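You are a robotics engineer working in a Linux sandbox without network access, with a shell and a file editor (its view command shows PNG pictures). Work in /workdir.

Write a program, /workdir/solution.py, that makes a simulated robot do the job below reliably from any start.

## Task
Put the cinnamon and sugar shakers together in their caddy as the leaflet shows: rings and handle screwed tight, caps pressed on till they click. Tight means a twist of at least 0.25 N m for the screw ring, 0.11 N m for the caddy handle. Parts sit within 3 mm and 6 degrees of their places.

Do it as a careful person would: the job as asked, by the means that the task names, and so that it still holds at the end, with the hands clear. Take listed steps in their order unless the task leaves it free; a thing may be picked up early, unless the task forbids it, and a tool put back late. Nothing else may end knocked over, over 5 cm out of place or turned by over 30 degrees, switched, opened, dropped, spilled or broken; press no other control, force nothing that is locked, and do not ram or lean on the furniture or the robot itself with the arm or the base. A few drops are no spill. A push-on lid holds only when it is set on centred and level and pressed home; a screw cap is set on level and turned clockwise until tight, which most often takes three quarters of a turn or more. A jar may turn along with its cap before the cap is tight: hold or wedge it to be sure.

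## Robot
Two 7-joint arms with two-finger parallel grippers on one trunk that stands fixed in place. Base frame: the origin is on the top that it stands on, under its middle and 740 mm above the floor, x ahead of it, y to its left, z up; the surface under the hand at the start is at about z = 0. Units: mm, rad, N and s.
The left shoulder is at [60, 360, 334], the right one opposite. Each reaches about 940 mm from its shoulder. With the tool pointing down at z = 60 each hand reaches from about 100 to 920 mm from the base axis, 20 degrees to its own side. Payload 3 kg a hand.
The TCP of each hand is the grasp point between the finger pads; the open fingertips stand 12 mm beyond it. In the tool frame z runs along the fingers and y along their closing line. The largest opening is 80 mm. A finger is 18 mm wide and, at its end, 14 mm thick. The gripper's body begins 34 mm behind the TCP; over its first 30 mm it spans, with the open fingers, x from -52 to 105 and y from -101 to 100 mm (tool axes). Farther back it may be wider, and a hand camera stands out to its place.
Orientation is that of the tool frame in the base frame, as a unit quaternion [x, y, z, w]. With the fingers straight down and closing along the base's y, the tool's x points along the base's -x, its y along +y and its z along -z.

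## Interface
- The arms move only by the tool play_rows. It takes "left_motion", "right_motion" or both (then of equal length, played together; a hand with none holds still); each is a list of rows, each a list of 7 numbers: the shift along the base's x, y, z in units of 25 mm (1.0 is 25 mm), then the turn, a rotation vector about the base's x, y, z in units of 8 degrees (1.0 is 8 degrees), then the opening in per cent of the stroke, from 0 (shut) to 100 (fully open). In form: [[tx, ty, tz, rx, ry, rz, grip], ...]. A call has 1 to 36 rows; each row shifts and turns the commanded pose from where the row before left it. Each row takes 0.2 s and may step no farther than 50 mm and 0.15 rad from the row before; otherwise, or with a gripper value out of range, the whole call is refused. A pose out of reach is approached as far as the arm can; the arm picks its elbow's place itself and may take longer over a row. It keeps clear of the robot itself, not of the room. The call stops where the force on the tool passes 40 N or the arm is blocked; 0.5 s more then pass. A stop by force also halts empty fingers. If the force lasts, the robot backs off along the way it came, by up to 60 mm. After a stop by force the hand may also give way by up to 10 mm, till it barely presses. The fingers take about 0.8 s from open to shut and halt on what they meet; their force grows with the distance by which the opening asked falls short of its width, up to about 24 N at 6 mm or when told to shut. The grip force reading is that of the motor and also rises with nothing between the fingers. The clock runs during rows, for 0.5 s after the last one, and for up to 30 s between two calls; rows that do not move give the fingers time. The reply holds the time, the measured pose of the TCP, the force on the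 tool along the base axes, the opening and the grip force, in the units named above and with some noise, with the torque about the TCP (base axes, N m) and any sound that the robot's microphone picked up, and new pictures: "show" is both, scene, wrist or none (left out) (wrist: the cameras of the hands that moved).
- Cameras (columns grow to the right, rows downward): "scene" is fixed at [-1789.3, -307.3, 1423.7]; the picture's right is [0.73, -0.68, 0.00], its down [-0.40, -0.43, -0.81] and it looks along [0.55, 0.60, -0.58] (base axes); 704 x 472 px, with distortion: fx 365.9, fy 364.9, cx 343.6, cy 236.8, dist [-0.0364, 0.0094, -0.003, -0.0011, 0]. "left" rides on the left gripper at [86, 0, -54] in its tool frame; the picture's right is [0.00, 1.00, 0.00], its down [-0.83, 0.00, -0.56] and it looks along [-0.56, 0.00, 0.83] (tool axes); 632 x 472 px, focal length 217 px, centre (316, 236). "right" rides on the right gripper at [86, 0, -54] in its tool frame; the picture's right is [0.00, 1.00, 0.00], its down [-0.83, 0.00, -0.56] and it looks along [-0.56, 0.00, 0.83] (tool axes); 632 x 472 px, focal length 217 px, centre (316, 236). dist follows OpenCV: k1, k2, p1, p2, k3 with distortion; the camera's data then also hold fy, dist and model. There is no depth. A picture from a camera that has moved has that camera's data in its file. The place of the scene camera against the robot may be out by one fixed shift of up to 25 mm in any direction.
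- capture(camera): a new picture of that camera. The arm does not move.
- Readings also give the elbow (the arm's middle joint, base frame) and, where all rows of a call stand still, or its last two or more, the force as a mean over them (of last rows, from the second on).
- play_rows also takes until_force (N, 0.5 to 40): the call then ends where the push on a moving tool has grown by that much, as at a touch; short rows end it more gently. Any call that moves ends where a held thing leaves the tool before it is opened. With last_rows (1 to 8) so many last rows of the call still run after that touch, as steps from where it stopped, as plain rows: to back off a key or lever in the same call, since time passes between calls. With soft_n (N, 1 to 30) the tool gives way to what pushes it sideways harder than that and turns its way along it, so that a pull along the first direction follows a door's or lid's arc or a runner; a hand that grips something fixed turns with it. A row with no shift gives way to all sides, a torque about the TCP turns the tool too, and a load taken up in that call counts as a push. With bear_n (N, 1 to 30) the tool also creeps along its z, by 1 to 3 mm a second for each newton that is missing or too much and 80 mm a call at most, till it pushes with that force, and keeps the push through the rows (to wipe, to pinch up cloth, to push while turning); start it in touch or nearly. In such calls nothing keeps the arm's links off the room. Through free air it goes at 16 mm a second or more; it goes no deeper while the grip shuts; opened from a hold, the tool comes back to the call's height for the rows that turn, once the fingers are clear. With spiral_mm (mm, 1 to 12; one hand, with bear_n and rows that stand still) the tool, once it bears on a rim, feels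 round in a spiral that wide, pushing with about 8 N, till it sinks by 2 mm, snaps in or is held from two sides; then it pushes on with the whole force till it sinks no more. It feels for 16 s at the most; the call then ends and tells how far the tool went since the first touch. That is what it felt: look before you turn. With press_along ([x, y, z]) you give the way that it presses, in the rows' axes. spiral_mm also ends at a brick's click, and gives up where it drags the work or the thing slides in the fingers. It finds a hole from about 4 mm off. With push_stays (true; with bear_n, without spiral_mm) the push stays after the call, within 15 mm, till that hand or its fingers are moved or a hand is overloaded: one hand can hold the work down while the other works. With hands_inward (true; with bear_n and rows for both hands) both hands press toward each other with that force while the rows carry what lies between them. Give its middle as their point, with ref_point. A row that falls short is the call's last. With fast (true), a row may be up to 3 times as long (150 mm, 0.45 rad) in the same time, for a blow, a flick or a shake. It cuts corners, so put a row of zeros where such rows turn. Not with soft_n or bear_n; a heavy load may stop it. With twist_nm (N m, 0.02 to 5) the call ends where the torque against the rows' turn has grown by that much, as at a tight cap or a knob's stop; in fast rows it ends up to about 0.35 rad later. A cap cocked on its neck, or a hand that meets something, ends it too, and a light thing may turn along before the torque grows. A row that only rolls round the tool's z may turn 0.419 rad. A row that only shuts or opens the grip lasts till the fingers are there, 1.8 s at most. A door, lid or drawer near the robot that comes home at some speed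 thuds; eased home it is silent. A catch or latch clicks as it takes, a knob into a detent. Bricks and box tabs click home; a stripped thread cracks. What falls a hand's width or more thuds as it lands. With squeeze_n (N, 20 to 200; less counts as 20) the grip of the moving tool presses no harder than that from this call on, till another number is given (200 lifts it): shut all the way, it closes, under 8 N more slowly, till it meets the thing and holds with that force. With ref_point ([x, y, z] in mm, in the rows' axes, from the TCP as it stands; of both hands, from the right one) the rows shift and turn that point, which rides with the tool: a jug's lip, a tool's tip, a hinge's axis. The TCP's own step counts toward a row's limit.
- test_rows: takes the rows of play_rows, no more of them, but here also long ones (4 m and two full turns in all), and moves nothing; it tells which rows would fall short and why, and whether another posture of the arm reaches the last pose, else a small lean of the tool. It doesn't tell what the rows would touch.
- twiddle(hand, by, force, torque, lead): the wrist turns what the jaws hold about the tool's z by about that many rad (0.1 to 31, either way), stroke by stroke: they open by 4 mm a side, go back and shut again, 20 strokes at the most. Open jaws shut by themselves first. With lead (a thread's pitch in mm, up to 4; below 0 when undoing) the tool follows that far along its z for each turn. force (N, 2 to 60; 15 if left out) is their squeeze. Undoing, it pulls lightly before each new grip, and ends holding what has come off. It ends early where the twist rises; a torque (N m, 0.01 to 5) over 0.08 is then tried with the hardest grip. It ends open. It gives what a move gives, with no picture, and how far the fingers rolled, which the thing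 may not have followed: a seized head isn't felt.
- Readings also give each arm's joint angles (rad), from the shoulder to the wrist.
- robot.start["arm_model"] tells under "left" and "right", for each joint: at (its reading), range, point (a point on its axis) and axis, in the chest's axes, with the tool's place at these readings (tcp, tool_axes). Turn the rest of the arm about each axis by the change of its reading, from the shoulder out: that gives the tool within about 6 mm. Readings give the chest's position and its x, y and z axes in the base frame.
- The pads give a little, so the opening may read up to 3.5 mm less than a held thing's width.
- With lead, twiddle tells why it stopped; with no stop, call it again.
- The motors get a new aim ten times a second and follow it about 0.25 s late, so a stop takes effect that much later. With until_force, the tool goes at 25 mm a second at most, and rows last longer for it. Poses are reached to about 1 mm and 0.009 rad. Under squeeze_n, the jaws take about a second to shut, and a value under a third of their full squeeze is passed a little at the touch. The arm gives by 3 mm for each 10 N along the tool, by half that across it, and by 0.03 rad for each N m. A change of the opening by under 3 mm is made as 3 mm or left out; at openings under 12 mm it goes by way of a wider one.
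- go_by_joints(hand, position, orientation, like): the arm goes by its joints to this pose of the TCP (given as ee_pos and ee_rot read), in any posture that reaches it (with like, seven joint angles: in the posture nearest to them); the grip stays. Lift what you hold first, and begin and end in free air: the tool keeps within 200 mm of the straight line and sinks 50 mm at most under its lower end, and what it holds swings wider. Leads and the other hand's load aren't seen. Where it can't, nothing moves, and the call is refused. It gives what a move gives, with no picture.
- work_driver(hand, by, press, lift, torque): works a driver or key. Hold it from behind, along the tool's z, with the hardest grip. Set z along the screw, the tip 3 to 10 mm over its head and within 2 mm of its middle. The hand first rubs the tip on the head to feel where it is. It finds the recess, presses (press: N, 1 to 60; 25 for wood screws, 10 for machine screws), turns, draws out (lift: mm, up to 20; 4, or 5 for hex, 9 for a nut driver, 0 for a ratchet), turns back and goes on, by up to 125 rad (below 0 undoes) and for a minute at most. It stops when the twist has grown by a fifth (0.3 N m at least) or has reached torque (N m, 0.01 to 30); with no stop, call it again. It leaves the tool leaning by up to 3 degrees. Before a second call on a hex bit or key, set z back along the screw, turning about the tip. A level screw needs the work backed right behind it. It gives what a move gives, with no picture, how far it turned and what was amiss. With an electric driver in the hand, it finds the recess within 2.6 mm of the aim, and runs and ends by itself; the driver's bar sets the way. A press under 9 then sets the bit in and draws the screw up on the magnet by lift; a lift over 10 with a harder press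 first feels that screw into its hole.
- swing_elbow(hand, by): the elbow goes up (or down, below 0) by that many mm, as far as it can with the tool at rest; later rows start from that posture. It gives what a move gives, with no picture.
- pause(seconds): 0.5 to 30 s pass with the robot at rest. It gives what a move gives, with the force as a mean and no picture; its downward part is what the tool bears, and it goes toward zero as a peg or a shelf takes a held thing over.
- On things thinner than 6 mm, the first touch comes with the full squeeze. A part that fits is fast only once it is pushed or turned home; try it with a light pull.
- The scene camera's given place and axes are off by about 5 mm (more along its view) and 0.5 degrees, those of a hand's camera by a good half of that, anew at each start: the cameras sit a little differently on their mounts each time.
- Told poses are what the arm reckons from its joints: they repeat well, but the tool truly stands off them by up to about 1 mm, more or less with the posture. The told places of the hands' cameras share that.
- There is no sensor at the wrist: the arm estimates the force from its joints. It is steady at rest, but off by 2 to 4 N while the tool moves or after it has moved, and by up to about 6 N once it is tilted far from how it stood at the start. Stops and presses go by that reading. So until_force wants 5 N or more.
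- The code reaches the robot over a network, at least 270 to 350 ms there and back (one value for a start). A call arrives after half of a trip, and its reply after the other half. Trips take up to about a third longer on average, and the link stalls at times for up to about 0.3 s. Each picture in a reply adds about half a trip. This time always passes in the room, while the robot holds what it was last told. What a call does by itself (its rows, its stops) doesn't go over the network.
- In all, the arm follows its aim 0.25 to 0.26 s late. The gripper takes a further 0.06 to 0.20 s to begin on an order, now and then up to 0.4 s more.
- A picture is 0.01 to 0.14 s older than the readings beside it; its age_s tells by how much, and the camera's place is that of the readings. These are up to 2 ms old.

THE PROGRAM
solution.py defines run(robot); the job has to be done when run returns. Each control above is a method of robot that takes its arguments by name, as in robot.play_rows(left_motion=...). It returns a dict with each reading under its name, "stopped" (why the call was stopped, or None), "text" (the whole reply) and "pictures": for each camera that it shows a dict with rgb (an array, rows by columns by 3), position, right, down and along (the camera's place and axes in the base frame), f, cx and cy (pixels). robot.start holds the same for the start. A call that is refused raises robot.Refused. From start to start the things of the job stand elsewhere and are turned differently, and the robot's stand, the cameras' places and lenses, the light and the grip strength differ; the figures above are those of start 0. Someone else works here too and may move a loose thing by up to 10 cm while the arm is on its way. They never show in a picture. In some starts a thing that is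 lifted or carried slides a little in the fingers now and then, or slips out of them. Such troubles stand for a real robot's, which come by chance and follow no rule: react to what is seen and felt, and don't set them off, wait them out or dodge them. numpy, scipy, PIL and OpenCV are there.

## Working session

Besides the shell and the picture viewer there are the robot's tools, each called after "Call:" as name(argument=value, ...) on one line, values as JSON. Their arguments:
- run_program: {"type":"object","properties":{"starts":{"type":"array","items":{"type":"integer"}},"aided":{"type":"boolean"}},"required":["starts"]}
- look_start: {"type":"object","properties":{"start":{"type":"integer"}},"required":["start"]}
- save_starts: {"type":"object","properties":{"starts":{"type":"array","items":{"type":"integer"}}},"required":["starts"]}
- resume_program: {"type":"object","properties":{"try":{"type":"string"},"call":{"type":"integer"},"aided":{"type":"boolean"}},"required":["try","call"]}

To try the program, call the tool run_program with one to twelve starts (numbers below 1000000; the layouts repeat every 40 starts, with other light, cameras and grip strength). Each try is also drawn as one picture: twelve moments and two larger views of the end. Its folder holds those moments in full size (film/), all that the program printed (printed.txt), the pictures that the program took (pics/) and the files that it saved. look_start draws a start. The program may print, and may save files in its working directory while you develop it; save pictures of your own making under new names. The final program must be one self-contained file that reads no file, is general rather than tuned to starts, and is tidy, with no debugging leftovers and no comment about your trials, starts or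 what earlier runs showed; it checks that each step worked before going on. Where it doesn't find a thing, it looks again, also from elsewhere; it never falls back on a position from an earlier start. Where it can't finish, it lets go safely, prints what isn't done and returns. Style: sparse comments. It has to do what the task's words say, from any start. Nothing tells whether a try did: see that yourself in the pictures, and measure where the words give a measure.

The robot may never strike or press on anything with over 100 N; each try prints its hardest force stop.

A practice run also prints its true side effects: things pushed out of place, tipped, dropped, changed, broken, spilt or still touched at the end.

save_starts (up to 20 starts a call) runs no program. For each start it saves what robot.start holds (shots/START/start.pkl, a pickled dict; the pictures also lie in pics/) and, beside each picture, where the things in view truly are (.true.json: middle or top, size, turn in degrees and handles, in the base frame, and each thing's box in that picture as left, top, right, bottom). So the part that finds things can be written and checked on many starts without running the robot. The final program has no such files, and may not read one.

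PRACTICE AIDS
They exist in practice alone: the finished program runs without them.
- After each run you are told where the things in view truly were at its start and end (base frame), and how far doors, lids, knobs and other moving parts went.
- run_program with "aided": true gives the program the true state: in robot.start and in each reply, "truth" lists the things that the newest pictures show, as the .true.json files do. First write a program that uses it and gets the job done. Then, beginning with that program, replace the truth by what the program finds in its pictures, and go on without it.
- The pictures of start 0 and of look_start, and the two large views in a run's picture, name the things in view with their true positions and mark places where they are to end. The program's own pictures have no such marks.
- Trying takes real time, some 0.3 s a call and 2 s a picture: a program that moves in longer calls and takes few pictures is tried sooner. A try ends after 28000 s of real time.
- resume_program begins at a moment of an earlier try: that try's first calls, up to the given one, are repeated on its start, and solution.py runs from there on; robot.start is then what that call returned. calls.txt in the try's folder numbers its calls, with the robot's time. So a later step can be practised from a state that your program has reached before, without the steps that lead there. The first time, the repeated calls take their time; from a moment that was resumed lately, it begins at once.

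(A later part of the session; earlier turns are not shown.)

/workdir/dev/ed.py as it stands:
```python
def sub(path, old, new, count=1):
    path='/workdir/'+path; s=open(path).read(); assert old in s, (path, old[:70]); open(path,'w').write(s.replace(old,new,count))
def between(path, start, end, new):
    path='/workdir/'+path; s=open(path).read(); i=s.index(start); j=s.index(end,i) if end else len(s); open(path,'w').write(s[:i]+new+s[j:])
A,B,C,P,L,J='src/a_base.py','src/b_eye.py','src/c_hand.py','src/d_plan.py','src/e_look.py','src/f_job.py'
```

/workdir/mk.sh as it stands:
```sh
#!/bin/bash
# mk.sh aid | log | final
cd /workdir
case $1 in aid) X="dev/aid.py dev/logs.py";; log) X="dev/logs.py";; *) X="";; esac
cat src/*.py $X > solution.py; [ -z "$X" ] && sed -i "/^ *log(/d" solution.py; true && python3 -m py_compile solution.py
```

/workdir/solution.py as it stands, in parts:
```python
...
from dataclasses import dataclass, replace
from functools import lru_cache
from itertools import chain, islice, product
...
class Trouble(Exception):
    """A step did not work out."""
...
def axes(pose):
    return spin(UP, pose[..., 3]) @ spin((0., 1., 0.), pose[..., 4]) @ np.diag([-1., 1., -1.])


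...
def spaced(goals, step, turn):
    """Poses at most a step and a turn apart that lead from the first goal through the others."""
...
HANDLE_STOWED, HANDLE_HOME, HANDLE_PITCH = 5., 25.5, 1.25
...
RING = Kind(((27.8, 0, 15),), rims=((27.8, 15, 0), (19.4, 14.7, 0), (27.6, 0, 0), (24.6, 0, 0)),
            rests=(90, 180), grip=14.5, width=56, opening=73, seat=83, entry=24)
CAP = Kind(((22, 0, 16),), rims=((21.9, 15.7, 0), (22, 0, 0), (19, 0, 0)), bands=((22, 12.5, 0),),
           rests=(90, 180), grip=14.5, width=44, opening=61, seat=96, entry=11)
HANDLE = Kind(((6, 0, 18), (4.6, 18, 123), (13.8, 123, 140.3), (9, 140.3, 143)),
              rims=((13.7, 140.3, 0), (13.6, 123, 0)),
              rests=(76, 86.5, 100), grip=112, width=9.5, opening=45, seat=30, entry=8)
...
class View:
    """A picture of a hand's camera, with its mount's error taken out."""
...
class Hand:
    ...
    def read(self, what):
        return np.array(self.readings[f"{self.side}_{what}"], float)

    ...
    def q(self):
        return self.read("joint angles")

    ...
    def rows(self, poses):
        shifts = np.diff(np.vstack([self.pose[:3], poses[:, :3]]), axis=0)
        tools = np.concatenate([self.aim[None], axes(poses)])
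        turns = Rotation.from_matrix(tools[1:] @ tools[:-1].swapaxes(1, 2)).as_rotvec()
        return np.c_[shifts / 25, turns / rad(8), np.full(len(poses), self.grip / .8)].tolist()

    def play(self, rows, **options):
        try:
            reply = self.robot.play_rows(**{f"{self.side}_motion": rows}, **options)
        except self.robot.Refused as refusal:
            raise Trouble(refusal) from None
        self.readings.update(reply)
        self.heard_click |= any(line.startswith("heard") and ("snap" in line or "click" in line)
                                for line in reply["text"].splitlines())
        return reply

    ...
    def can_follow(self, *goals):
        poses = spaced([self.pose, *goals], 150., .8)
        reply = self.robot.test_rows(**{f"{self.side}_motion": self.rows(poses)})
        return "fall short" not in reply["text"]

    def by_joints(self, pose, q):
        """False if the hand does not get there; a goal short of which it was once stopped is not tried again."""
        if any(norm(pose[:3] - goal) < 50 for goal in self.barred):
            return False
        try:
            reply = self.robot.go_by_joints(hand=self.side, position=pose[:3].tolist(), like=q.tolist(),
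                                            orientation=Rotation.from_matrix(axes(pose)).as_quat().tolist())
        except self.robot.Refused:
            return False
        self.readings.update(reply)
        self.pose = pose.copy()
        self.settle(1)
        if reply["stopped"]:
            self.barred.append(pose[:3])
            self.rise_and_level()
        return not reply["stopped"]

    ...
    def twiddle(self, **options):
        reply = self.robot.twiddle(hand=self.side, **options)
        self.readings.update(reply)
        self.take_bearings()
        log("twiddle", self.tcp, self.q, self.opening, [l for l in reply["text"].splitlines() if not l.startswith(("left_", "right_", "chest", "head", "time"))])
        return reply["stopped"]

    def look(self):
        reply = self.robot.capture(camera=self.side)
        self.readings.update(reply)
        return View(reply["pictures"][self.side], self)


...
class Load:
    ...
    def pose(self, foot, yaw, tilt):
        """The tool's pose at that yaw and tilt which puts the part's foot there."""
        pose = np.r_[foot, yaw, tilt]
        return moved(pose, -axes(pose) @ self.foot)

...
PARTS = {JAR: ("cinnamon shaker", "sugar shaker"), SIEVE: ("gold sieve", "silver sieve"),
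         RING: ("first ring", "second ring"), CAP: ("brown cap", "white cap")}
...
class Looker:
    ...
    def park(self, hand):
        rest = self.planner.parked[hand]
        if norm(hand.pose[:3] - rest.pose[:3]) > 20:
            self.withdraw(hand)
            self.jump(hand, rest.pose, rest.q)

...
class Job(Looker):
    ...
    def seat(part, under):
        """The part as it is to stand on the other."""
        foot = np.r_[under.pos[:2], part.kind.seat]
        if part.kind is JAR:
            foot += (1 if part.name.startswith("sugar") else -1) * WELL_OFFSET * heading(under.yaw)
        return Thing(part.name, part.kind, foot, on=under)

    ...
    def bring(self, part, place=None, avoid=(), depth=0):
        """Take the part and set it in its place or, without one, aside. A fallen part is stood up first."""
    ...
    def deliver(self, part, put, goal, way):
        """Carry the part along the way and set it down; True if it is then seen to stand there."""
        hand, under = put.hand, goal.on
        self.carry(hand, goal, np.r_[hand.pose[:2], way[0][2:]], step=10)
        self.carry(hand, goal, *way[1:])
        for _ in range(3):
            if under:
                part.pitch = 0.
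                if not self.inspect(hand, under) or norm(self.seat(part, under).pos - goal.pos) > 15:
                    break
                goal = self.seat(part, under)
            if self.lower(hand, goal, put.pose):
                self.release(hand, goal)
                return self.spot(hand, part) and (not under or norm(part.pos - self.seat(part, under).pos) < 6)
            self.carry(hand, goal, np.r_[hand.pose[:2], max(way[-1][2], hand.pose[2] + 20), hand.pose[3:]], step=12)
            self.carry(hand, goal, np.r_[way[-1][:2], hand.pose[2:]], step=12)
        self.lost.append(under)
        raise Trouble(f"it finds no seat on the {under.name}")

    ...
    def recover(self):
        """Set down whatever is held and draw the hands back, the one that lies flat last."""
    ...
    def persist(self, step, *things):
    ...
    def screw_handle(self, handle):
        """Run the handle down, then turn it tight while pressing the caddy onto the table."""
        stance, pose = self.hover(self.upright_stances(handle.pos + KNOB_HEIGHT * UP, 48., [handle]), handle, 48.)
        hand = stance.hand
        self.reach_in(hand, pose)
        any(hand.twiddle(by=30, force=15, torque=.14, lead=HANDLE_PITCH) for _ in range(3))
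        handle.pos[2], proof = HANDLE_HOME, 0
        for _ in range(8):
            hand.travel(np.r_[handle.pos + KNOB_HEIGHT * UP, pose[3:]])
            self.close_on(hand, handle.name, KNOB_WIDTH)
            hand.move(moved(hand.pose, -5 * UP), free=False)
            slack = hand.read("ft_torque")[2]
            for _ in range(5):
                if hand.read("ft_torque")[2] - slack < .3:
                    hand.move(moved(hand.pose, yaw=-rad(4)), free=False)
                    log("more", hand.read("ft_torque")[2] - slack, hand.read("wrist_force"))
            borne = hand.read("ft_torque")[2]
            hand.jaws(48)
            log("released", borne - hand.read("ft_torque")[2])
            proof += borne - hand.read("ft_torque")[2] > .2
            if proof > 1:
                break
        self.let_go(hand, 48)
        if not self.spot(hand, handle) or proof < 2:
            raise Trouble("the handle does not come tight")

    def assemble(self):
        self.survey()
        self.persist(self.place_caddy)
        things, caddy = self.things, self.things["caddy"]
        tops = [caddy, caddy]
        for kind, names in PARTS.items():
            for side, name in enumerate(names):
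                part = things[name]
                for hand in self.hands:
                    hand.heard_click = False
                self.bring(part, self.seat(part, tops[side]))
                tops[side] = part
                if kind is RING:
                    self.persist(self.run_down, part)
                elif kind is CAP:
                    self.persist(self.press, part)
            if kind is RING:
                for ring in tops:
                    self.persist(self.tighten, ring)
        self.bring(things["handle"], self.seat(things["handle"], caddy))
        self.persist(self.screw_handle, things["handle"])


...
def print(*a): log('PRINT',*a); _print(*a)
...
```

```bash
cd /workdir && cp -r src dev/src_066 && for d in runs/065_* runs/066_*; do echo "$(basename $d) snaps=$(grep -c 'heard.*snap' $d/log.txt) thuds=$(grep -c 'heard.*thud' $d/log.txt) other=$(grep 'heard' $d/log.txt | grep -vc 'snap\|thud') | $(grep released $d/log.txt | sed 's/.*released //' | cut -c1-11 | tr '\n' ' ')"; done
```

```text
065_start271 snaps=2 thuds=0 other=0 | [0.   0.05] [0.12 0.02] [0.09 0.12] [0.45 0.5 ] [0.49 0.59] 0.53 0.72 
065_start272 snaps=2 thuds=0 other=0 | [0.58 0.57] [0.43 0.55] 0.67 0.74 
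065_start273 snaps=2 thuds=0 other=0 | [0.42 0.45] [0.39 0.37] [0.41 0.5 ] 0.42 0.7 
065_start275 snaps=2 thuds=1 other=0 | [0.6  0.47] [0.58 0.63] 0.52 0.220000000 
065_start309 snaps=2 thuds=0 other=0 | [0.65 0.55] [0.61 0.48] 0.61 0.77 
065_start349 snaps=2 thuds=0 other=0 | [0.57 0.58] [0.44 0.27] [0.49 0.6 ] 0.51 0.32 
066_start274 snaps=2 thuds=0 other=0 | [0.74 0.55] [0.75 0.76] 0.19 0.58 0.63 
066_start276 snaps=2 thuds=0 other=0 | [0.29 0.23] [0.57 0.36] [0.55 0.47] 0.27 0.210000000 
066_start277 snaps=2 thuds=0 other=0 | [0.42 0.72] [0.57 0.43] 0.17 0.64 0.66 
066_start278 snaps=2 thuds=0 other=0 | [0.17 0.12] [0.67 0.6 ] [0.46 0.5 ] 0.33 0.679999999 
066_start279 snaps=2 thuds=0 other=0 | [0.83 0.72] [0.64 0.61] 0.54 0.75 
066_start280 snaps=2 thuds=0 other=0 | [0.53 0.55] [0.65 0.65] 0.62 0.62 
066_start281 snaps=2 thuds=0 other=0 | [0.33 0.39] [0.63 0.49] [0.68 0.63] 0.399999999 0.92 
066_start282 snaps=2 thuds=0 other=0 | [0.53 0.56] [0.51 0.65] 0.3 0.570000000 
066_start283 snaps=2 thuds=0 other=0 | [0.31 0.43] [0.67 0.59] [0.52 0.42] 0.38 0.59 
066_start284 snaps=2 thuds=0 other=0 | [0.46 0.49] [0.63 0.42] 0.35 0.29 
066_start285 snaps=2 thuds=0 other=0 | [0.65 0.76] [0.6  0.62] 0.75 0.55 
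066_start286 snaps=2 thuds=0 other=0 | [0.43 0.5 ] [0.68 0.77] 0.539999999 0.7 
```

View /workdir/runs/066_start278/film.png

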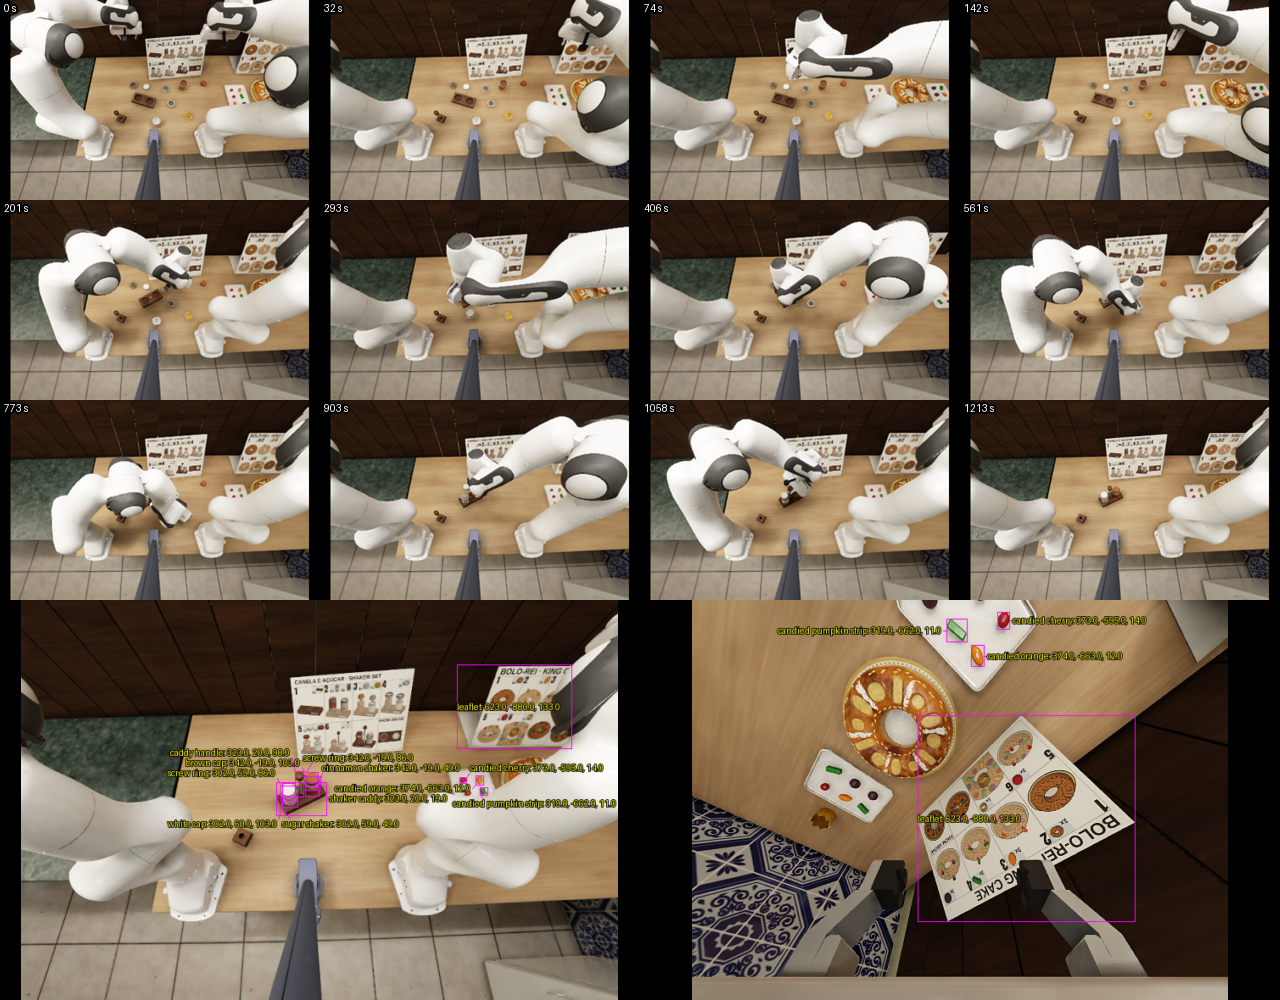

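Call:
run_program(starts=[287,288,289,290,291,292,293,294,295,296,297,298])

```text
start 287: the program ran to its end; ended at 1012 s after 455 calls; force stops 0; side effects: none; picture: runs/067_start287/film.png
truly, at the start (base frame, mm): shaker caddy middle [359.0, 146.0, 19.0], turned 174.0 degrees; cinnamon shaker middle [319.0, -262.0, 41.0], turned 131.0 degrees; gold sieve middle [225.0, -19.0, 12.0], turned 161.0 degrees; sugar shaker middle [455.0, 245.0, 41.0], turned -15.0 degrees; silver sieve middle [417.0, -66.0, 12.0], turned -75.0 degrees; screw ring middle [99.0, -85.0, 7.0], turned -1.0 degrees; brown cap middle [150.0, -185.0, 8.0], turned -99.0 degrees; screw ring middle [316.0, -107.0, 7.0], turned -107.0 degrees; white cap middle [210.0, 243.0, 8.0], turned -22.0 degrees; caddy handle middle [414.0, 329.0, 77.0], turned 60.0 degrees; handle holder middle [414.0, 329.0, 15.0], turned -120.0 degrees; leaflet middle [575.0, -21.0, 133.0], turned -92.0 degrees
truly, at the end (base frame, mm): shaker caddy middle [341.0, 58.0, 19.0], turned -163.0 degrees; cinnamon shaker middle [382.0, 70.0, 49.0], turned -68.0 degrees; sugar shaker middle [298.0, 45.0, 49.0], turned 147.0 degrees; silver sieve middle [299.0, 45.0, 95.0], turned 101.0 degrees; screw ring middle [298.0, 45.0, 86.0], turned -100.0 degrees; brown cap middle [382.0, 71.0, 103.0], turned -126.0 degrees; screw ring middle [382.0, 70.0, 86.0], turned -106.0 degrees; white cap middle [299.0, 45.0, 103.0], turned -170.0 degrees; caddy handle middle [341.0, 58.0, 98.0], turned 31.0 degrees; leaflet middle [623.0, -730.0, 133.0], turned -90.0 degrees
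Trying again with the brown cap: it slipped out of the fingers
The shakers stand assembled in their caddy.

start 288: the program ran to its end; ended at 1038 s after 473 calls; force stops 0; side effects: none; picture: runs/067_start288/film.png
truly, at the start (base frame, mm): shaker caddy middle [225.0, -120.0, 19.0], turned 173.0 degrees; cinnamon shaker middle [412.0, -135.0, 41.0], turned 136.0 degrees; gold sieve middle [302.0, 163.0, 12.0], turned 42.0 degrees; sugar shaker middle [259.0, 18.0, 41.0], turned 107.0 degrees; silver sieve middle [395.0, -277.0, 12.0], turned -111.0 degrees; screw ring middle [425.0, 14.0, 7.0], turned 107.0 degrees; brown cap middle [229.0, -302.0, 8.0], turned 2.0 degrees; screw ring middle [184.0, 134.0, 7.0], turned -99.0 degrees; white cap middle [384.0, 120.0, 8.0], turned 135.0 degrees; caddy handle middle [167.0, 228.0, 77.0], turned 76.0 degrees; leaflet middle [597.0, 62.0, 133.0], turned -87.0 degrees; candied cherry middle [373.0, -496.0, 14.0], turned 20.0 degrees; candied cherry middle [317.0, -499.0, 14.0], turned -1.0 degrees; candied orange middle [261.0, -497.0, 12.0], turned 18.0 degrees; fruit dish middle [317.0, -530.0, 6.0], turned -90.0 degrees; candied orange middle [374.0, -563.0, 12.0], turned -15.0 degrees
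truly, at the end (base frame, mm): shaker caddy middle [322.0, -101.0, 19.0], turned -140.0 degrees; cinnamon shaker middle [355.0, -73.0, 49.0], turned -61.0 degrees; sugar shaker middle [287.0, -130.0, 49.0], turned -94.0 degrees; screw ring middle [287.0, -130.0, 86.0], turned 65.0 degrees; brown cap middle [355.0, -73.0, 103.0], turned -28.0 degrees; screw ring middle [355.0, -73.0, 86.0], turned -148.0 degrees; white cap middle [287.0, -130.0, 103.0], turned 88.0 degrees; caddy handle middle [322.0, -101.0, 98.0], turned 134.0 degrees; leaflet middle [623.0, -780.0, 133.0], turned -90.0 degrees
Trying again with the silver sieve: it slipped out of the fingers
The shakers stand assembled in their caddy.

start 289: the program ran to its end; ended at 1001 s after 455 calls; force stops 0; side effects: none; picture: runs/067_start289/film.png
truly, at the start (base frame, mm): shaker caddy middle [213.0, -22.0, 19.0], turned 16.0 degrees; gold sieve middle [59.0, 210.0, 12.0], turned 153.0 degrees; sugar shaker middle [374.0, 170.0, 41.0], turned -81.0 degrees; silver sieve middle [224.0, -219.0, 12.0], turned 157.0 degrees; screw ring middle [328.0, -167.0, 7.0], turned -62.0 degrees; brown cap middle [355.0, -68.0, 8.0], turned -160.0 degrees; screw ring middle [401.0, 369.0, 7.0], turned 63.0 degrees; white cap middle [244.0, 170.0, 8.0], turned -77.0 degrees; caddy handle middle [379.0, 255.0, 77.0], turned 92.0 degrees; leaflet middle [578.0, 101.0, 133.0], turned -91.0 degrees; handle holder middle [379.0, 255.0, 15.0], turned -88.0 degrees
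truly, at the end (base frame, mm): shaker caddy middle [301.0, 1.0, 19.0], turned 52.0 degrees; cinnamon shaker middle [274.0, -35.0, 49.0], turned 27.0 degrees; sugar shaker middle [328.0, 37.0, 49.0], turned 90.0 degrees; silver sieve middle [328.0, 37.0, 95.0], turned 130.0 degrees; screw ring middle [274.0, -35.0, 86.0], turned -75.0 degrees; brown cap middle [275.0, -34.0, 103.0], turned -175.0 degrees; screw ring middle [328.0, 37.0, 86.0], turned -1.0 degrees; white cap middle [328.0, 37.0, 103.0], turned -99.0 degrees; caddy handle middle [301.0, 1.0, 98.0], turned 78.0 degrees; leaflet middle [623.0, -780.0, 133.0], turned -90.0 degrees
The shakers stand assembled in their caddy.

start 290: the program ran to its end; ended at 1172 s after 506 calls; force stops 0; side effects: none; picture: runs/067_start290/film.png
truly, at the start (base frame, mm): shaker caddy middle [238.0, -55.0, 19.0], turned -13.0 degrees; gold sieve middle [289.0, 269.0, 12.0], turned -155.0 degrees; sugar shaker middle [245.0, 60.0, 41.0], turned -79.0 degrees; silver sieve middle [275.0, 187.0, 12.0], turned -141.0 degrees; screw ring middle [221.0, -196.0, 7.0], turned -102.0 degrees; brown cap middle [93.0, -156.0, 8.0], turned 67.0 degrees; screw ring middle [116.0, 90.0, 7.0], turned 145.0 degrees; white cap middle [75.0, 214.0, 8.0], turned 1.0 degrees; caddy handle middle [193.0, 274.0, 77.0], turned 127.0 degrees; leaflet middle [466.0, 85.0, 133.0], turned -85.0 degrees; handle holder middle [193.0, 274.0, 15.0], turned -53.0 degrees
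truly, at the end (base frame, mm): shaker caddy middle [319.0, -138.0, 19.0], turned 88.0 degrees; cinnamon shaker middle [317.0, -181.0, 49.0], turned -38.0 degrees; sugar shaker middle [321.0, -93.0, 49.0], turned 64.0 degrees; screw ring middle [321.0, -93.0, 86.0], turned 42.0 degrees; brown cap middle [317.0, -182.0, 103.0], turned 122.0 degrees; screw ring middle [317.0, -181.0, 86.0], turned 172.0 degrees; white cap middle [321.0, -93.0, 103.0], turned 62.0 degrees; caddy handle middle [319.0, -138.0, 98.0], turned 90.0 degrees; leaflet middle [523.0, -780.0, 133.0], turned -90.0 degrees
Trying again with the brown cap: the fingers met something on their way
The shakers stand assembled in their caddy.

start 291: the program ran to its end; ended at 1037 s after 448 calls; force stops 0; side effects: none; picture: runs/067_start291/film.png
truly, at the start (base frame, mm): shaker caddy middle [365.0, 191.0, 19.0], turned -24.0 degrees; cinnamon shaker middle [374.0, -31.0, 41.0], turned -76.0 degrees; gold sieve middle [349.0, 471.0, 12.0], turned -118.0 degrees; sugar shaker middle [323.0, 728.0, 41.0], turned 139.0 degrees; silver sieve middle [80.0, 100.0, 12.0], turned -170.0 degrees; screw ring middle [152.0, 235.0, 7.0], turned -163.0 degrees; brown cap middle [410.0, 322.0, 8.0], turned 71.0 degrees; screw ring middle [203.0, 384.0, 7.0], turned 103.0 degrees; white cap middle [300.0, 300.0, 8.0], turned 177.0 degrees; leaflet middle [591.0, 339.0, 133.0], turned -88.0 degrees
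truly, at the end (base frame, mm): shaker caddy middle [359.0, 122.0, 19.0], turned -62.0 degrees; cinnamon shaker middle [338.0, 162.0, 49.0], turned 118.0 degrees; sugar shaker middle [381.0, 83.0, 49.0], turned -150.0 degrees; screw ring middle [338.0, 162.0, 86.0], turned -99.0 degrees; brown cap middle [338.0, 161.0, 103.0], turned 68.0 degrees; screw ring middle [381.0, 83.0, 86.0], turned 36.0 degrees; white cap middle [381.0, 84.0, 103.0], turned 144.0 degrees; caddy handle middle [359.0, 122.0, 98.0], turned -25.0 degrees; candied orange middle [319.0, -764.0, 12.0], turned 21.0 degrees; paper crown middle [302.0, -875.0, 20.0], turned -90.0 degrees; fruit dish middle [317.0, -730.0, 6.0], turned -90.0 degrees
The shakers stand assembled in their caddy.

start 292: the program ran to its end; ended at 1043 s after 464 calls; force stops 0; side effects: none; picture: runs/067_start292/film.png
truly, at the start (base frame, mm): shaker caddy middle [159.0, 4.0, 19.0], turned 177.0 degrees; cinnamon shaker middle [272.0, -332.0, 41.0], turned -150.0 degrees; gold sieve middle [225.0, -191.0, 12.0], turned -1.0 degrees; sugar shaker middle [318.0, 48.0, 41.0], turned -124.0 degrees; silver sieve middle [113.0, -199.0, 12.0], turned -9.0 degrees; brown cap middle [258.0, -455.0, 8.0], turned -134.0 degrees; screw ring middle [71.0, 120.0, 7.0], turned 30.0 degrees; white cap middle [217.0, -109.0, 8.0], turned -56.0 degrees; caddy handle middle [252.0, 198.0, 77.0], turned 91.0 degrees; leaflet middle [560.0, -135.0, 133.0], turned -88.0 degrees; candied cherry middle [323.0, -646.0, 14.0], turned 20.0 degrees; candied cherry middle [267.0, -649.0, 14.0], turned -1.0 degrees; candied orange middle [324.0, -713.0, 12.0], turned -15.0 degrees; fruit dish middle [267.0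, -680.0, 6.0], turned -90.0 degrees; candied pumpkin strip middle [269.0, -712.0, 11.0], turned 9.0 degrees
truly, at the end (base frame, mm): shaker caddy middle [344.0, -100.0, 19.0], turned -108.0 degrees; cinnamon shaker middle [357.0, -57.0, 49.0], turned 77.0 degrees; sugar shaker middle [331.0, -143.0, 49.0], turned 43.0 degrees; screw ring middle [331.0, -143.0, 86.0], turned 150.0 degrees; brown cap middle [357.0, -58.0, 103.0], turned -63.0 degrees; screw ring middle [357.0, -57.0, 86.0], turned 42.0 degrees; white cap middle [331.0, -143.0, 103.0], turned -48.0 degrees; caddy handle middle [344.0, -100.0, 98.0], turned 25.0 degrees; leaflet middle [573.0, -930.0, 133.0], turned -90.0 degrees; candied orange middle [324.0, -713.0, 12.0], turned -15.0 degrees; candied cherry middle [323.0, -646.0, 14.0], turned 20.0 degrees; candied pumpkin strip middle [269.0, -712.0, 11.0], turned 9.0 degrees
The shakers stand assembled in their caddy.

start 293: the program ran to its end; ended at 1034 s after 484 calls; force stops 0; side effects: none; picture: runs/067_start293/film.png
truly, at the start (base frame, mm): shaker caddy middle [207.0, 68.0, 19.0], turned 105.0 degrees; cinnamon shaker middle [320.0, -171.0, 41.0], turned -81.0 degrees; gold sieve middle [270.0, -68.0, 12.0], turned -106.0 degrees; sugar shaker middle [484.0, 199.0, 41.0], turned 62.0 degrees; silver sieve middle [277.0, -279.0, 12.0], turned 74.0 degrees; screw ring middle [178.0, -92.0, 7.0], turned -155.0 degrees; brown cap middle [405.0, -236.0, 8.0], turned -112.0 degrees; screw ring middle [418.0, 101.0, 7.0], turned -53.0 degrees; white cap middle [403.0, 209.0, 8.0], turned 160.0 degrees; caddy handle middle [322.0, 150.0, 77.0], turned 124.0 degrees; leaflet middle [590.0, -102.0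, 133.0], turned -96.0 degrees; candied cherry middle [373.0, -545.0, 14.0], turned 20.0 degrees; handle holder middle [322.0, 150.0, 15.0], turned -56.0 degrees; candied cherry middle [317.0, -548.0, 14.0], turned -1.0 degrees; candied orange middle [261.0, -547.0, 12.0], turned 18.0 degrees; fruit dish middle [317.0, -580.0, 6.0], turned -90.0 degrees
truly, at the end (base frame, mm): shaker caddy middle [379.0, -80.0, 19.0], turned 126.0 degrees; cinnamon shaker middle [405.0, -115.0, 49.0], turned 121.0 degrees; sugar shaker middle [354.0, -43.0, 49.0], turned -145.0 degrees; silver sieve middle [354.0, -43.0, 95.0], turned -69.0 degrees; screw ring middle [405.0, -115.0, 86.0], turned -97.0 degrees; brown cap middle [405.0, -116.0, 103.0], turned -100.0 degrees; screw ring middle [354.0, -43.0, 86.0], turned -68.0 degrees; white cap middle [354.0, -43.0, 103.0], turned 154.0 degrees; caddy handle middle [379.0, -80.0, 98.0], turned 113.0 degrees; leaflet middle [623.0, -830.0, 133.0], turned -90.0 degrees; candied orange middle [374.0, -613.0, 12.0], turned -15.0 degrees
The shakers stand assembled in their caddy.

start 294: the program ran to its end; ended at 952 s after 442 calls; force stops 0; side effects: none; picture: runs/067_start294/film.png
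truly, at the start (base frame, mm): shaker caddy middle [269.0, 0.0, 19.0], turned -93.0 degrees; cinnamon shaker middle [206.0, -238.0, 41.0], turned 175.0 degrees; gold sieve middle [78.0, 212.0, 12.0], turned -74.0 degrees; sugar shaker middle [290.0, 187.0, 41.0], turned 27.0 degrees; silver sieve middle [166.0, -32.0, 12.0], turned -146.0 degrees; screw ring middle [305.0, -171.0, 7.0], turned -70.0 degrees; screw ring middle [395.0, 37.0, 7.0], turned -122.0 degrees; white cap middle [424.0, 139.0, 8.0], turned -95.0 degrees; caddy handle middle [322.0, 355.0, 77.0], turned 95.0 degrees; leaflet middle [606.0, 26.0, 133.0], turned -92.0 degrees; handle holder middle [322.0, 355.0, 15.0], turned -85.0 degrees
truly, at the end (base frame, mm): shaker caddy middle [340.0, -40.0, 19.0], turned -67.0 degrees; cinnamon shaker middle [324.0, 2.0, 49.0], turned 148.0 degrees; sugar shaker middle [357.0, -81.0, 49.0], turned 178.0 degrees; screw ring middle [324.0, 2.0, 86.0], turned -36.0 degrees; brown cap middle [323.0, 2.0, 103.0], turned 179.0 degrees; screw ring middle [357.0, -81.0, 86.0], turned -127.0 degrees; white cap middle [357.0, -81.0, 103.0], turned -126.0 degrees; caddy handle middle [340.0, -40.0, 98.0], turned 29.0 degrees; leaflet middle [623.0, -780.0, 133.0], turned -90.0 degrees
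The shakers stand assembled in their caddy.

start 295: the program ran to its end; ended at 1010 s after 455 calls; force stops 0; side effects: none; picture: runs/067_start295/film.png
truly, at the start (base frame, mm): shaker caddy middle [280.0, -103.0, 19.0], turned -100.0 degrees; cinnamon shaker middle [178.0, -22.0, 41.0], turned -98.0 degrees; gold sieve middle [397.0, 180.0, 12.0], turned 117.0 degrees; sugar shaker middle [354.0, 46.0, 41.0], turned 18.0 degrees; silver sieve middle [262.0, -284.0, 12.0], turned 121.0 degrees; screw ring middle [441.0, -137.0, 7.0], turned -85.0 degrees; brown cap middle [127.0, -109.0, 8.0], turned 137.0 degrees; screw ring middle [263.0, 95.0, 7.0], turned 52.0 degrees; white cap middle [181.0, 239.0, 8.0], turned -36.0 degrees; caddy handle middle [283.0, 201.0, 77.0], turned 72.0 degrees; leaflet middle [603.0, -106.0, 133.0], turned -89.0 degrees
truly, at the end (base frame, mm): shaker caddy middle [359.0, -101.0, 19.0], turned -102.0 degrees; cinnamon shaker middle [368.0, -57.0, 49.0], turned 102.0 degrees; sugar shaker middle [350.0, -144.0, 49.0], turned -179.0 degrees; silver sieve middle [350.0, -145.0, 95.0], turned -5.0 degrees; screw ring middle [368.0, -57.0, 86.0], turned -120.0 degrees; brown cap middle [367.0, -58.0, 103.0], turned 153.0 degrees; screw ring middle [350.0, -144.0, 86.0], turned 14.0 degrees; white cap middle [350.0, -145.0, 103.0], turned -8.0 degrees; caddy handle middle [359.0, -101.0, 98.0], turned 43.0 degrees; leaflet middle [623.0, -880.0, 133.0], turned -90.0 degrees; candied orange middle [374.0, -663.0, 12.0], turned -15.0 degrees; candied pumpkin strip middle [319.0, -662.0, 11.0], turned 9.0 degrees; candied cherry middle [373.0, -596.0, 14.0], turned 20.0 degrees
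The shakers stand assembled in their caddy.

start 296: the program ran to its end; ended at 1197 s after 530 calls; force stops 0; side effects: none; picture: runs/067_start296/film.png
truly, at the start (base frame, mm): shaker caddy middle [360.0, -409.0, 19.0], turned -80.0 degrees; cinnamon shaker middle [239.0, -44.0, 41.0], turned 8.0 degrees; gold sieve middle [382.0, 49.0, 12.0], turned 149.0 degrees; sugar shaker middle [107.0, 101.0, 41.0], turned 45.0 degrees; silver sieve middle [191.0, -276.0, 12.0], turned 48.0 degrees; screw ring middle [131.0, -453.0, 7.0], turned 80.0 degrees; brown cap middle [396.0, -38.0, 8.0], turned 15.0 degrees; white cap middle [293.0, -138.0, 8.0], turned -64.0 degrees; caddy handle middle [316.0, 218.0, 77.0], turned 125.0 degrees; leaflet middle [578.0, -95.0, 133.0], turned -86.0 degrees; candied cherry middle [373.0, -595.0, 14.0], turned 20.0 degrees; candied cherry middle [317.0, -598.0, 14.0], turned -1.0 degrees; candied orange middle [374.0, -663.0, 12.0], turned -15.0 degrees; fruit dish middle [317.0, -630.0, 6.0], turned -90.0 degrees; candied orange middle [261.0, -597.0, 12.0], turned 18.0 degrees; candied pumpkin strip middle [319.0, -662.0, 11.0], turned 9.0 degrees
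truly, at the end (base frame, mm): shaker caddy middle [384.0, -183.0, 19.0], turned -130.0 degrees; cinnamon shaker middle [412.0, -149.0, 49.0], turned -171.0 degrees; sugar shaker middle [357.0, -217.0, 49.0], turned 151.0 degrees; screw ring middle [412.0, -149.0, 86.0], turned -163.0 degrees; brown cap middle [411.0, -149.0, 103.0], turned -4.0 degrees; screw ring middle [357.0, -217.0, 86.0], turned 130.0 degrees; white cap middle [357.0, -217.0, 103.0], turned -73.0 degrees; caddy handle middle [384.0, -183.0, 98.0], turned 59.0 degrees; leaflet middle [623.0, -880.0, 133.0], turned -90.0 degrees; candied orange middle [374.0, -663.0, 12.0], turned -15.0 degrees; candied pumpkin strip middle [319.0, -662.0, 11.0], turned 9.0 degrees; candied cherry middle [373.0, -595.0, 14.0], turned 20.0 degrees
Trying again with the sugar shaker: it slipped out of the fingers
Trying again with the white cap: the jaws missed the white cap and stand 0 mm apart
The shakers stand assembled in their caddy.

start 297: the program ran to its end; ended at 1125 s after 477 calls; force stops 0; side effects: none; picture: runs/067_start297/film.png
truly, at the start (base frame, mm): shaker caddy middle [198.0, -136.0, 19.0], turned 21.0 degrees; cinnamon shaker middle [286.0, 75.0, 41.0], turned -8.0 degrees; gold sieve middle [295.0, 199.0, 12.0], turned -50.0 degrees; sugar shaker middle [347.0, 344.0, 41.0], turned -102.0 degrees; silver sieve middle [199.0, 26.0, 12.0], turned -179.0 degrees; screw ring middle [360.0, -87.0, 7.0], turned 96.0 degrees; brown cap middle [365.0, -166.0, 8.0], turned 172.0 degrees; screw ring middle [21.0, 160.0, 7.0], turned 7.0 degrees; white cap middle [108.0, 194.0, 8.0], turned 81.0 degrees; leaflet middle [529.0, -56.0, 133.0], turned -93.0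 degrees
truly, at the end (base frame, mm): shaker caddy middle [337.0, 35.0, 19.0], turned 98.0 degrees; cinnamon shaker middle [344.0, -9.0, 49.0], turned 137.0 degrees; sugar shaker middle [331.0, 78.0, 49.0], turned 140.0 degrees; screw ring middle [331.0, 78.0, 86.0], turned 98.0 degrees; brown cap middle [344.0, -9.0, 103.0], turned 177.0 degrees; screw ring middle [344.0, -9.0, 86.0], turned 0.0 degrees; white cap middle [331.0, 78.0, 103.0], turned 141.0 degrees; caddy handle middle [337.0, 35.0, 98.0], turned 25.0 degrees; leaflet middle [573.0, -730.0, 133.0], turned -90.0 degrees
The shakers stand assembled in their caddy.

start 298: the program ran to its end; ended at 1039 s after 457 calls; force stops 0; side effects: none; picture: runs/067_start298/film.png
truly, at the start (base frame, mm): shaker caddy middle [306.0, 86.0, 19.0], turned -118.0 degrees; cinnamon shaker middle [310.0, -140.0, 41.0], turned -86.0 degrees; gold sieve middle [237.0, -56.0, 12.0], turned -32.0 degrees; sugar shaker middle [225.0, 396.0, 41.0], turned 165.0 degrees; silver sieve middle [100.0, -166.0, 12.0], turned -93.0 degrees; screw ring middle [148.0, 199.0, 7.0], turned 115.0 degrees; white cap middle [339.0, 431.0, 8.0], turned -105.0 degrees; caddy handle middle [344.0, 298.0, 77.0], turned 127.0 degrees; leaflet middle [539.0, 163.0, 133.0], turned -96.0 degrees; handle holder middle [344.0, 298.0, 15.0], turned -53.0 degrees; candied cherry middle [373.0, -396.0, 14.0], turned 20.0 degrees
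truly, at the end (base frame, mm): shaker caddy middle [339.0, 36.0, 19.0], turned -109.0 degrees; cinnamon shaker middle [354.0, 78.0, 49.0], turned 106.0 degrees; sugar shaker middle [326.0, -5.0, 49.0], turned -114.0 degrees; screw ring middle [326.0, -5.0, 86.0], turned -94.0 degrees; brown cap middle [354.0, 79.0, 103.0], turned -59.0 degrees; screw ring middle [354.0, 78.0, 86.0], turned 169.0 degrees; white cap middle [325.0, -5.0, 103.0], turned 170.0 degrees; caddy handle middle [339.0, 36.0, 98.0], turned 137.0 degrees; leaflet middle [623.0, -680.0, 133.0], turned -90.0 degrees
The shakers stand assembled in their caddy.
```

```bash
cd /workdir/dev && python3 - <<'E'
from ed import *
between(J,'    def assemble(self):',None,'''    def fit(self, name, under):
        """Set the part in its place and, if it has a thread or a catch, drive it home."""
        part = self.things[name]
        for hand in self.hands:
            hand.heard_click = False
        self.bring(part, self.seat(part, self.things[under]))
        drive_home = {RING: self.run_down, CAP: self.press, HANDLE: self.screw_handle}.get(part.kind)
        if drive_home:
            self.persist(drive_home, part)

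    def fasten(self, name):
        self.persist(self.tighten, self.things[name])

    def steps(self):
        """The steps of the job by name, in the leaflet's order."""
        steps = {"find the parts": self.survey, "place the caddy": partial(self.persist, self.place_caddy)}
        seats = ("caddy", "caddy")
        for kind, names in PARTS.items():
            steps.update({f"fit the {name}": partial(self.fit, name, under) for name, under in zip(names, seats)})
            if kind is RING:
                steps.update({f"tighten the {name}": partial(self.fasten, name) for name in names})
            seats = names
        steps["fit and tighten the handle"] = partial(self.fit, "handle", "caddy")
        return steps


def run(robot):
    job = Job(robot)
    to_do = job.steps()
    try:
        for name, step in list(to_do.items()):
            step()
            del to_do[name]
        print("The shakers stand assembled in their caddy.")
    except Trouble as trouble:
        print(f"Giving up: {trouble}. Not done: {', '.join(to_do)}.")
        with suppress(Trouble):
            job.recover()
    for hand in job.hands:
        with suppress(Trouble):
            job.park(hand)
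''')
sub(A,'from functools import lru_cache','from functools import lru_cache, partial')
sub(C,'''    def play(self, rows, **options):
        try:
            reply = self.robot.play_rows(**{f"{self.side}_motion": rows}, **options)
        except self.robot.Refused as refusal:
            raise Trouble(refusal) from None
        self.readings.update(reply)
''','''    def call(self, control, **arguments):
        try:
            reply = control(**arguments)
        except self.robot.Refused as refusal:
            raise Trouble(refusal) from None
        self.readings.update(reply)
        return reply

    def play(self, rows, **options):
        reply = self.call(self.robot.play_rows, **{f"{self.side}_motion": rows}, **options)
''')
sub(C,'''        poses = spaced([self.pose, *goals], 150., .8)
        reply = self.robot.test_rows(**{f"{self.side}_motion": self.rows(poses)})
        return "fall short" not in reply["text"]
''','''        rows = self.rows(spaced([self.pose, *goals], 150., .8))
        try:
            return "fall short" not in self.robot.test_rows(**{f"{self.side}_motion": rows})["text"]
        except self.robot.Refused:
            return False
''')
sub(C,'''            reply = self.robot.go_by_joints(hand=self.side, position=pose[:3].tolist(), like=q.tolist(),
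                                            orientation=Rotation.from_matrix(axes(pose)).as_quat().tolist())
        except self.robot.Refused:
            return False
        self.readings.update(reply)
''','''            reply = self.call(self.robot.go_by_joints, hand=self.side, position=pose[:3].tolist(), like=q.tolist(),
                              orientation=Rotation.from_matrix(axes(pose)).as_quat().tolist())
        except Trouble:
            return False
''')
sub(C,'''        reply = self.robot.twiddle(hand=self.side, **options)
        self.readings.update(reply)
''','''        reply = self.call(self.robot.twiddle, hand=self.side, **options)
''')
sub(C,'''        reply = self.robot.capture(camera=self.side)
        self.readings.update(reply)
        return View(reply["pictures"][self.side], self)''','''        return View(self.call(self.robot.capture, camera=self.side)["pictures"][self.side], self)''')
sub(J,'''        any(hand.twiddle(by=30, force=15, torque=.14, lead=HANDLE_PITCH) for _ in range(3))
''','''        for _ in range(3):
            if hand.twiddle(by=30, force=15, torque=.14, lead=HANDLE_PITCH):
                break
''')
E
cd .. && ./mk.sh final && wc solution.py && awk 'length>120{print FILENAME":"FNR": "length": "$0}' solution.py; cat > dev/lint.py <<'E'
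import ast,re,builtins
src=open('/workdir/solution.py').read(); tree=ast.parse(src)
words=re.findall(r'[A-Za-z_]\w*',src)
from collections import Counter
loads=Counter(); 
for n in ast.walk(tree):
    if isinstance(n,ast.Name) and isinstance(n.ctx,ast.Load): loads[n.id]+=1
    if isinstance(n,ast.Attribute) and isinstance(n.ctx,ast.Load): loads[n.attr]+=1
for n in ast.walk(tree):
    if isinstance(n,(ast.FunctionDef,ast.ClassDef)) and not loads[n.name] and not n.name.startswith('__'): print('unused def',n.name)
    if isinstance(n,ast.alias) and not loads[n.asname or n.name]: print('unused import',n.name)
    if isinstance(n,ast.Attribute) and isinstance(n.ctx,ast.Store) and not loads[n.attr]: print('unused attr',n.attr)
    if isinstance(n,ast.Name) and isinstance(n.ctx,ast.Store) and not loads[n.id] and n.id!='_': print('unused name',n.id)
top={x.id for n in tree.body if isinstance(n,ast.Assign) for t in n.targets for x in ast.walk(t) if isinstance(x,ast.Name)}|{n.name for n in tree.body if hasattr(n,'name')}|{a.asname or a.name for n in tree.body if hasattr(n,'names') for a in n.names}|set(dir(builtins))
def funcs(b):
    for n in b:
        if isinstance(n,ast.FunctionDef): yield n
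        elif isinstance(n,ast.ClassDef): yield from funcs(n.body)
for f in funcs(tree.body):
    st={n.id for n in ast.walk(f) if isinstance(n,ast.Name) and not isinstance(n.ctx,ast.Load)}|{n.arg for n in ast.walk(f) if isinstance(n,ast.arg)}|{n.name for n in ast.walk(f) if isinstance(n,(ast.FunctionDef,ast.ExceptHandler)) and n is not f}
    ld={n.id for n in ast.walk(f) if isinstance(n,ast.Name) and isinstance(n.ctx,ast.Load)}
    if st-ld-{'_',None}: print(f.name,'unused local',st-ld-{'_',None})
    if ld-st-top: print(f.name,'undefined',ld-st-top)
E
python3 dev/lint.py; grep -n "#" solution.py; grep -nE "\bopen\(|pickle|truth|[^.]\blog\(|sleep" solution.py; grep -n "self.robot" solution.py | cut -c1-110
```

```text
  2173  12839 107796 solution.py
solution.py:208: 124:                     points.append(radius * heading(np.arctan2(y, x) + side) + np.outer(np.arange(low + 3, high - 2, 4), UP))
solution.py:710: 122:         if score > SURE and thing.kind in wanted and prism_gap(thing.pos + thing.outline() * [1, 1, 0], taken).min() > -3:
solution.py:1021: 121:         return cls(part, (part.pos - pose[:3]) @ tool * [1, 0, 1], part.axis @ tool * [1, 0, 1], copy(part), pose.copy())
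solution.py:1113: 130:         """The ways in which the hand can stand at the point (or short of it, on the side away from its camera) and come there."""
solution.py:1132: 128:         cost = (np.maximum(0, 18 - room) ** 2 / 30 + 8 * np.maximum(0, .5 - slack).sum(1) + 2 * np.maximum(0, 1.2 - slack[:, 6])
solution.py:1310: 124:             walls = part.pos + np.mgrid[-1:2:2, -1:2:2, 1:2].reshape(3, -1).T * [WELL_OFFSET, 32, CADDY.grip] @ part.frame.T
solution.py:1997: 128:         """Take the first of the stances that can be reached, short of the part; returns it, and its pose as seen from there."""
solution.py:2028: 124:         """Ways to hold the shaker and turn its ring: as things stand, with loose parts moved aside, and close to things."""
locate unused local {'score'}
64:# ---------------------------------------------------------------- the things
68:    stack: tuple = ()   # solid discs (radius, from z, to z) above its foot
69:    block: tuple = ()   # half length, half width and height, if it is a block
70:    rims: tuple = ()    # sharp circles (radius, z, x)
71:    bands: tuple = ()   # finer circles, which tell its ends apart when it lies on its side
72:    rests: tuple = ()   # pitches in degrees at which it may lie after a fall
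73:    grip: float = 0     # height at which it is held
74:    width: float = 0    # opening of the jaws on it
75:    opening: float = 0  # opening of the jaws round it
76:    sag: float = 4      # how far it may slide down in the jaws and still be held firmly
77:    seat: float = 0     # height of its foot once it is set in its place
78:    entry: float = 0    # how far above that it can catch
299:# ---------------------------------------------------------------- the robot's shape
395:# ---------------------------------------------------------------- seeing
835:# ---------------------------------------------------------------- moving a hand
974:# ---------------------------------------------------------------- planning
1461:# ---------------------------------------------------------------- looking about
1694:# ---------------------------------------------------------------- the job
841:        self.robot, self.side, self.readings = robot, side, readings
895:        except self.robot.Refused as refusal:
901:        reply = self.call(self.robot.play_rows, **{f"{self.side}_motion": rows}, **options)
934:            return "fall short" not in self.robot.test_rows(**{f"{self.side}_motion": rows})["text"]
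935:        except self.robot.Refused:
943:            reply = self.call(self.robot.go_by_joints, hand=self.side, position=pose[:3].tolist(), like=q.
966:        reply = self.call(self.robot.twiddle, hand=self.side, **options)
971:        return View(self.call(self.robot.capture, camera=self.side)["pictures"][self.side], self)
1474:        self.robot, self.readings = robot, dict(robot.start)
```

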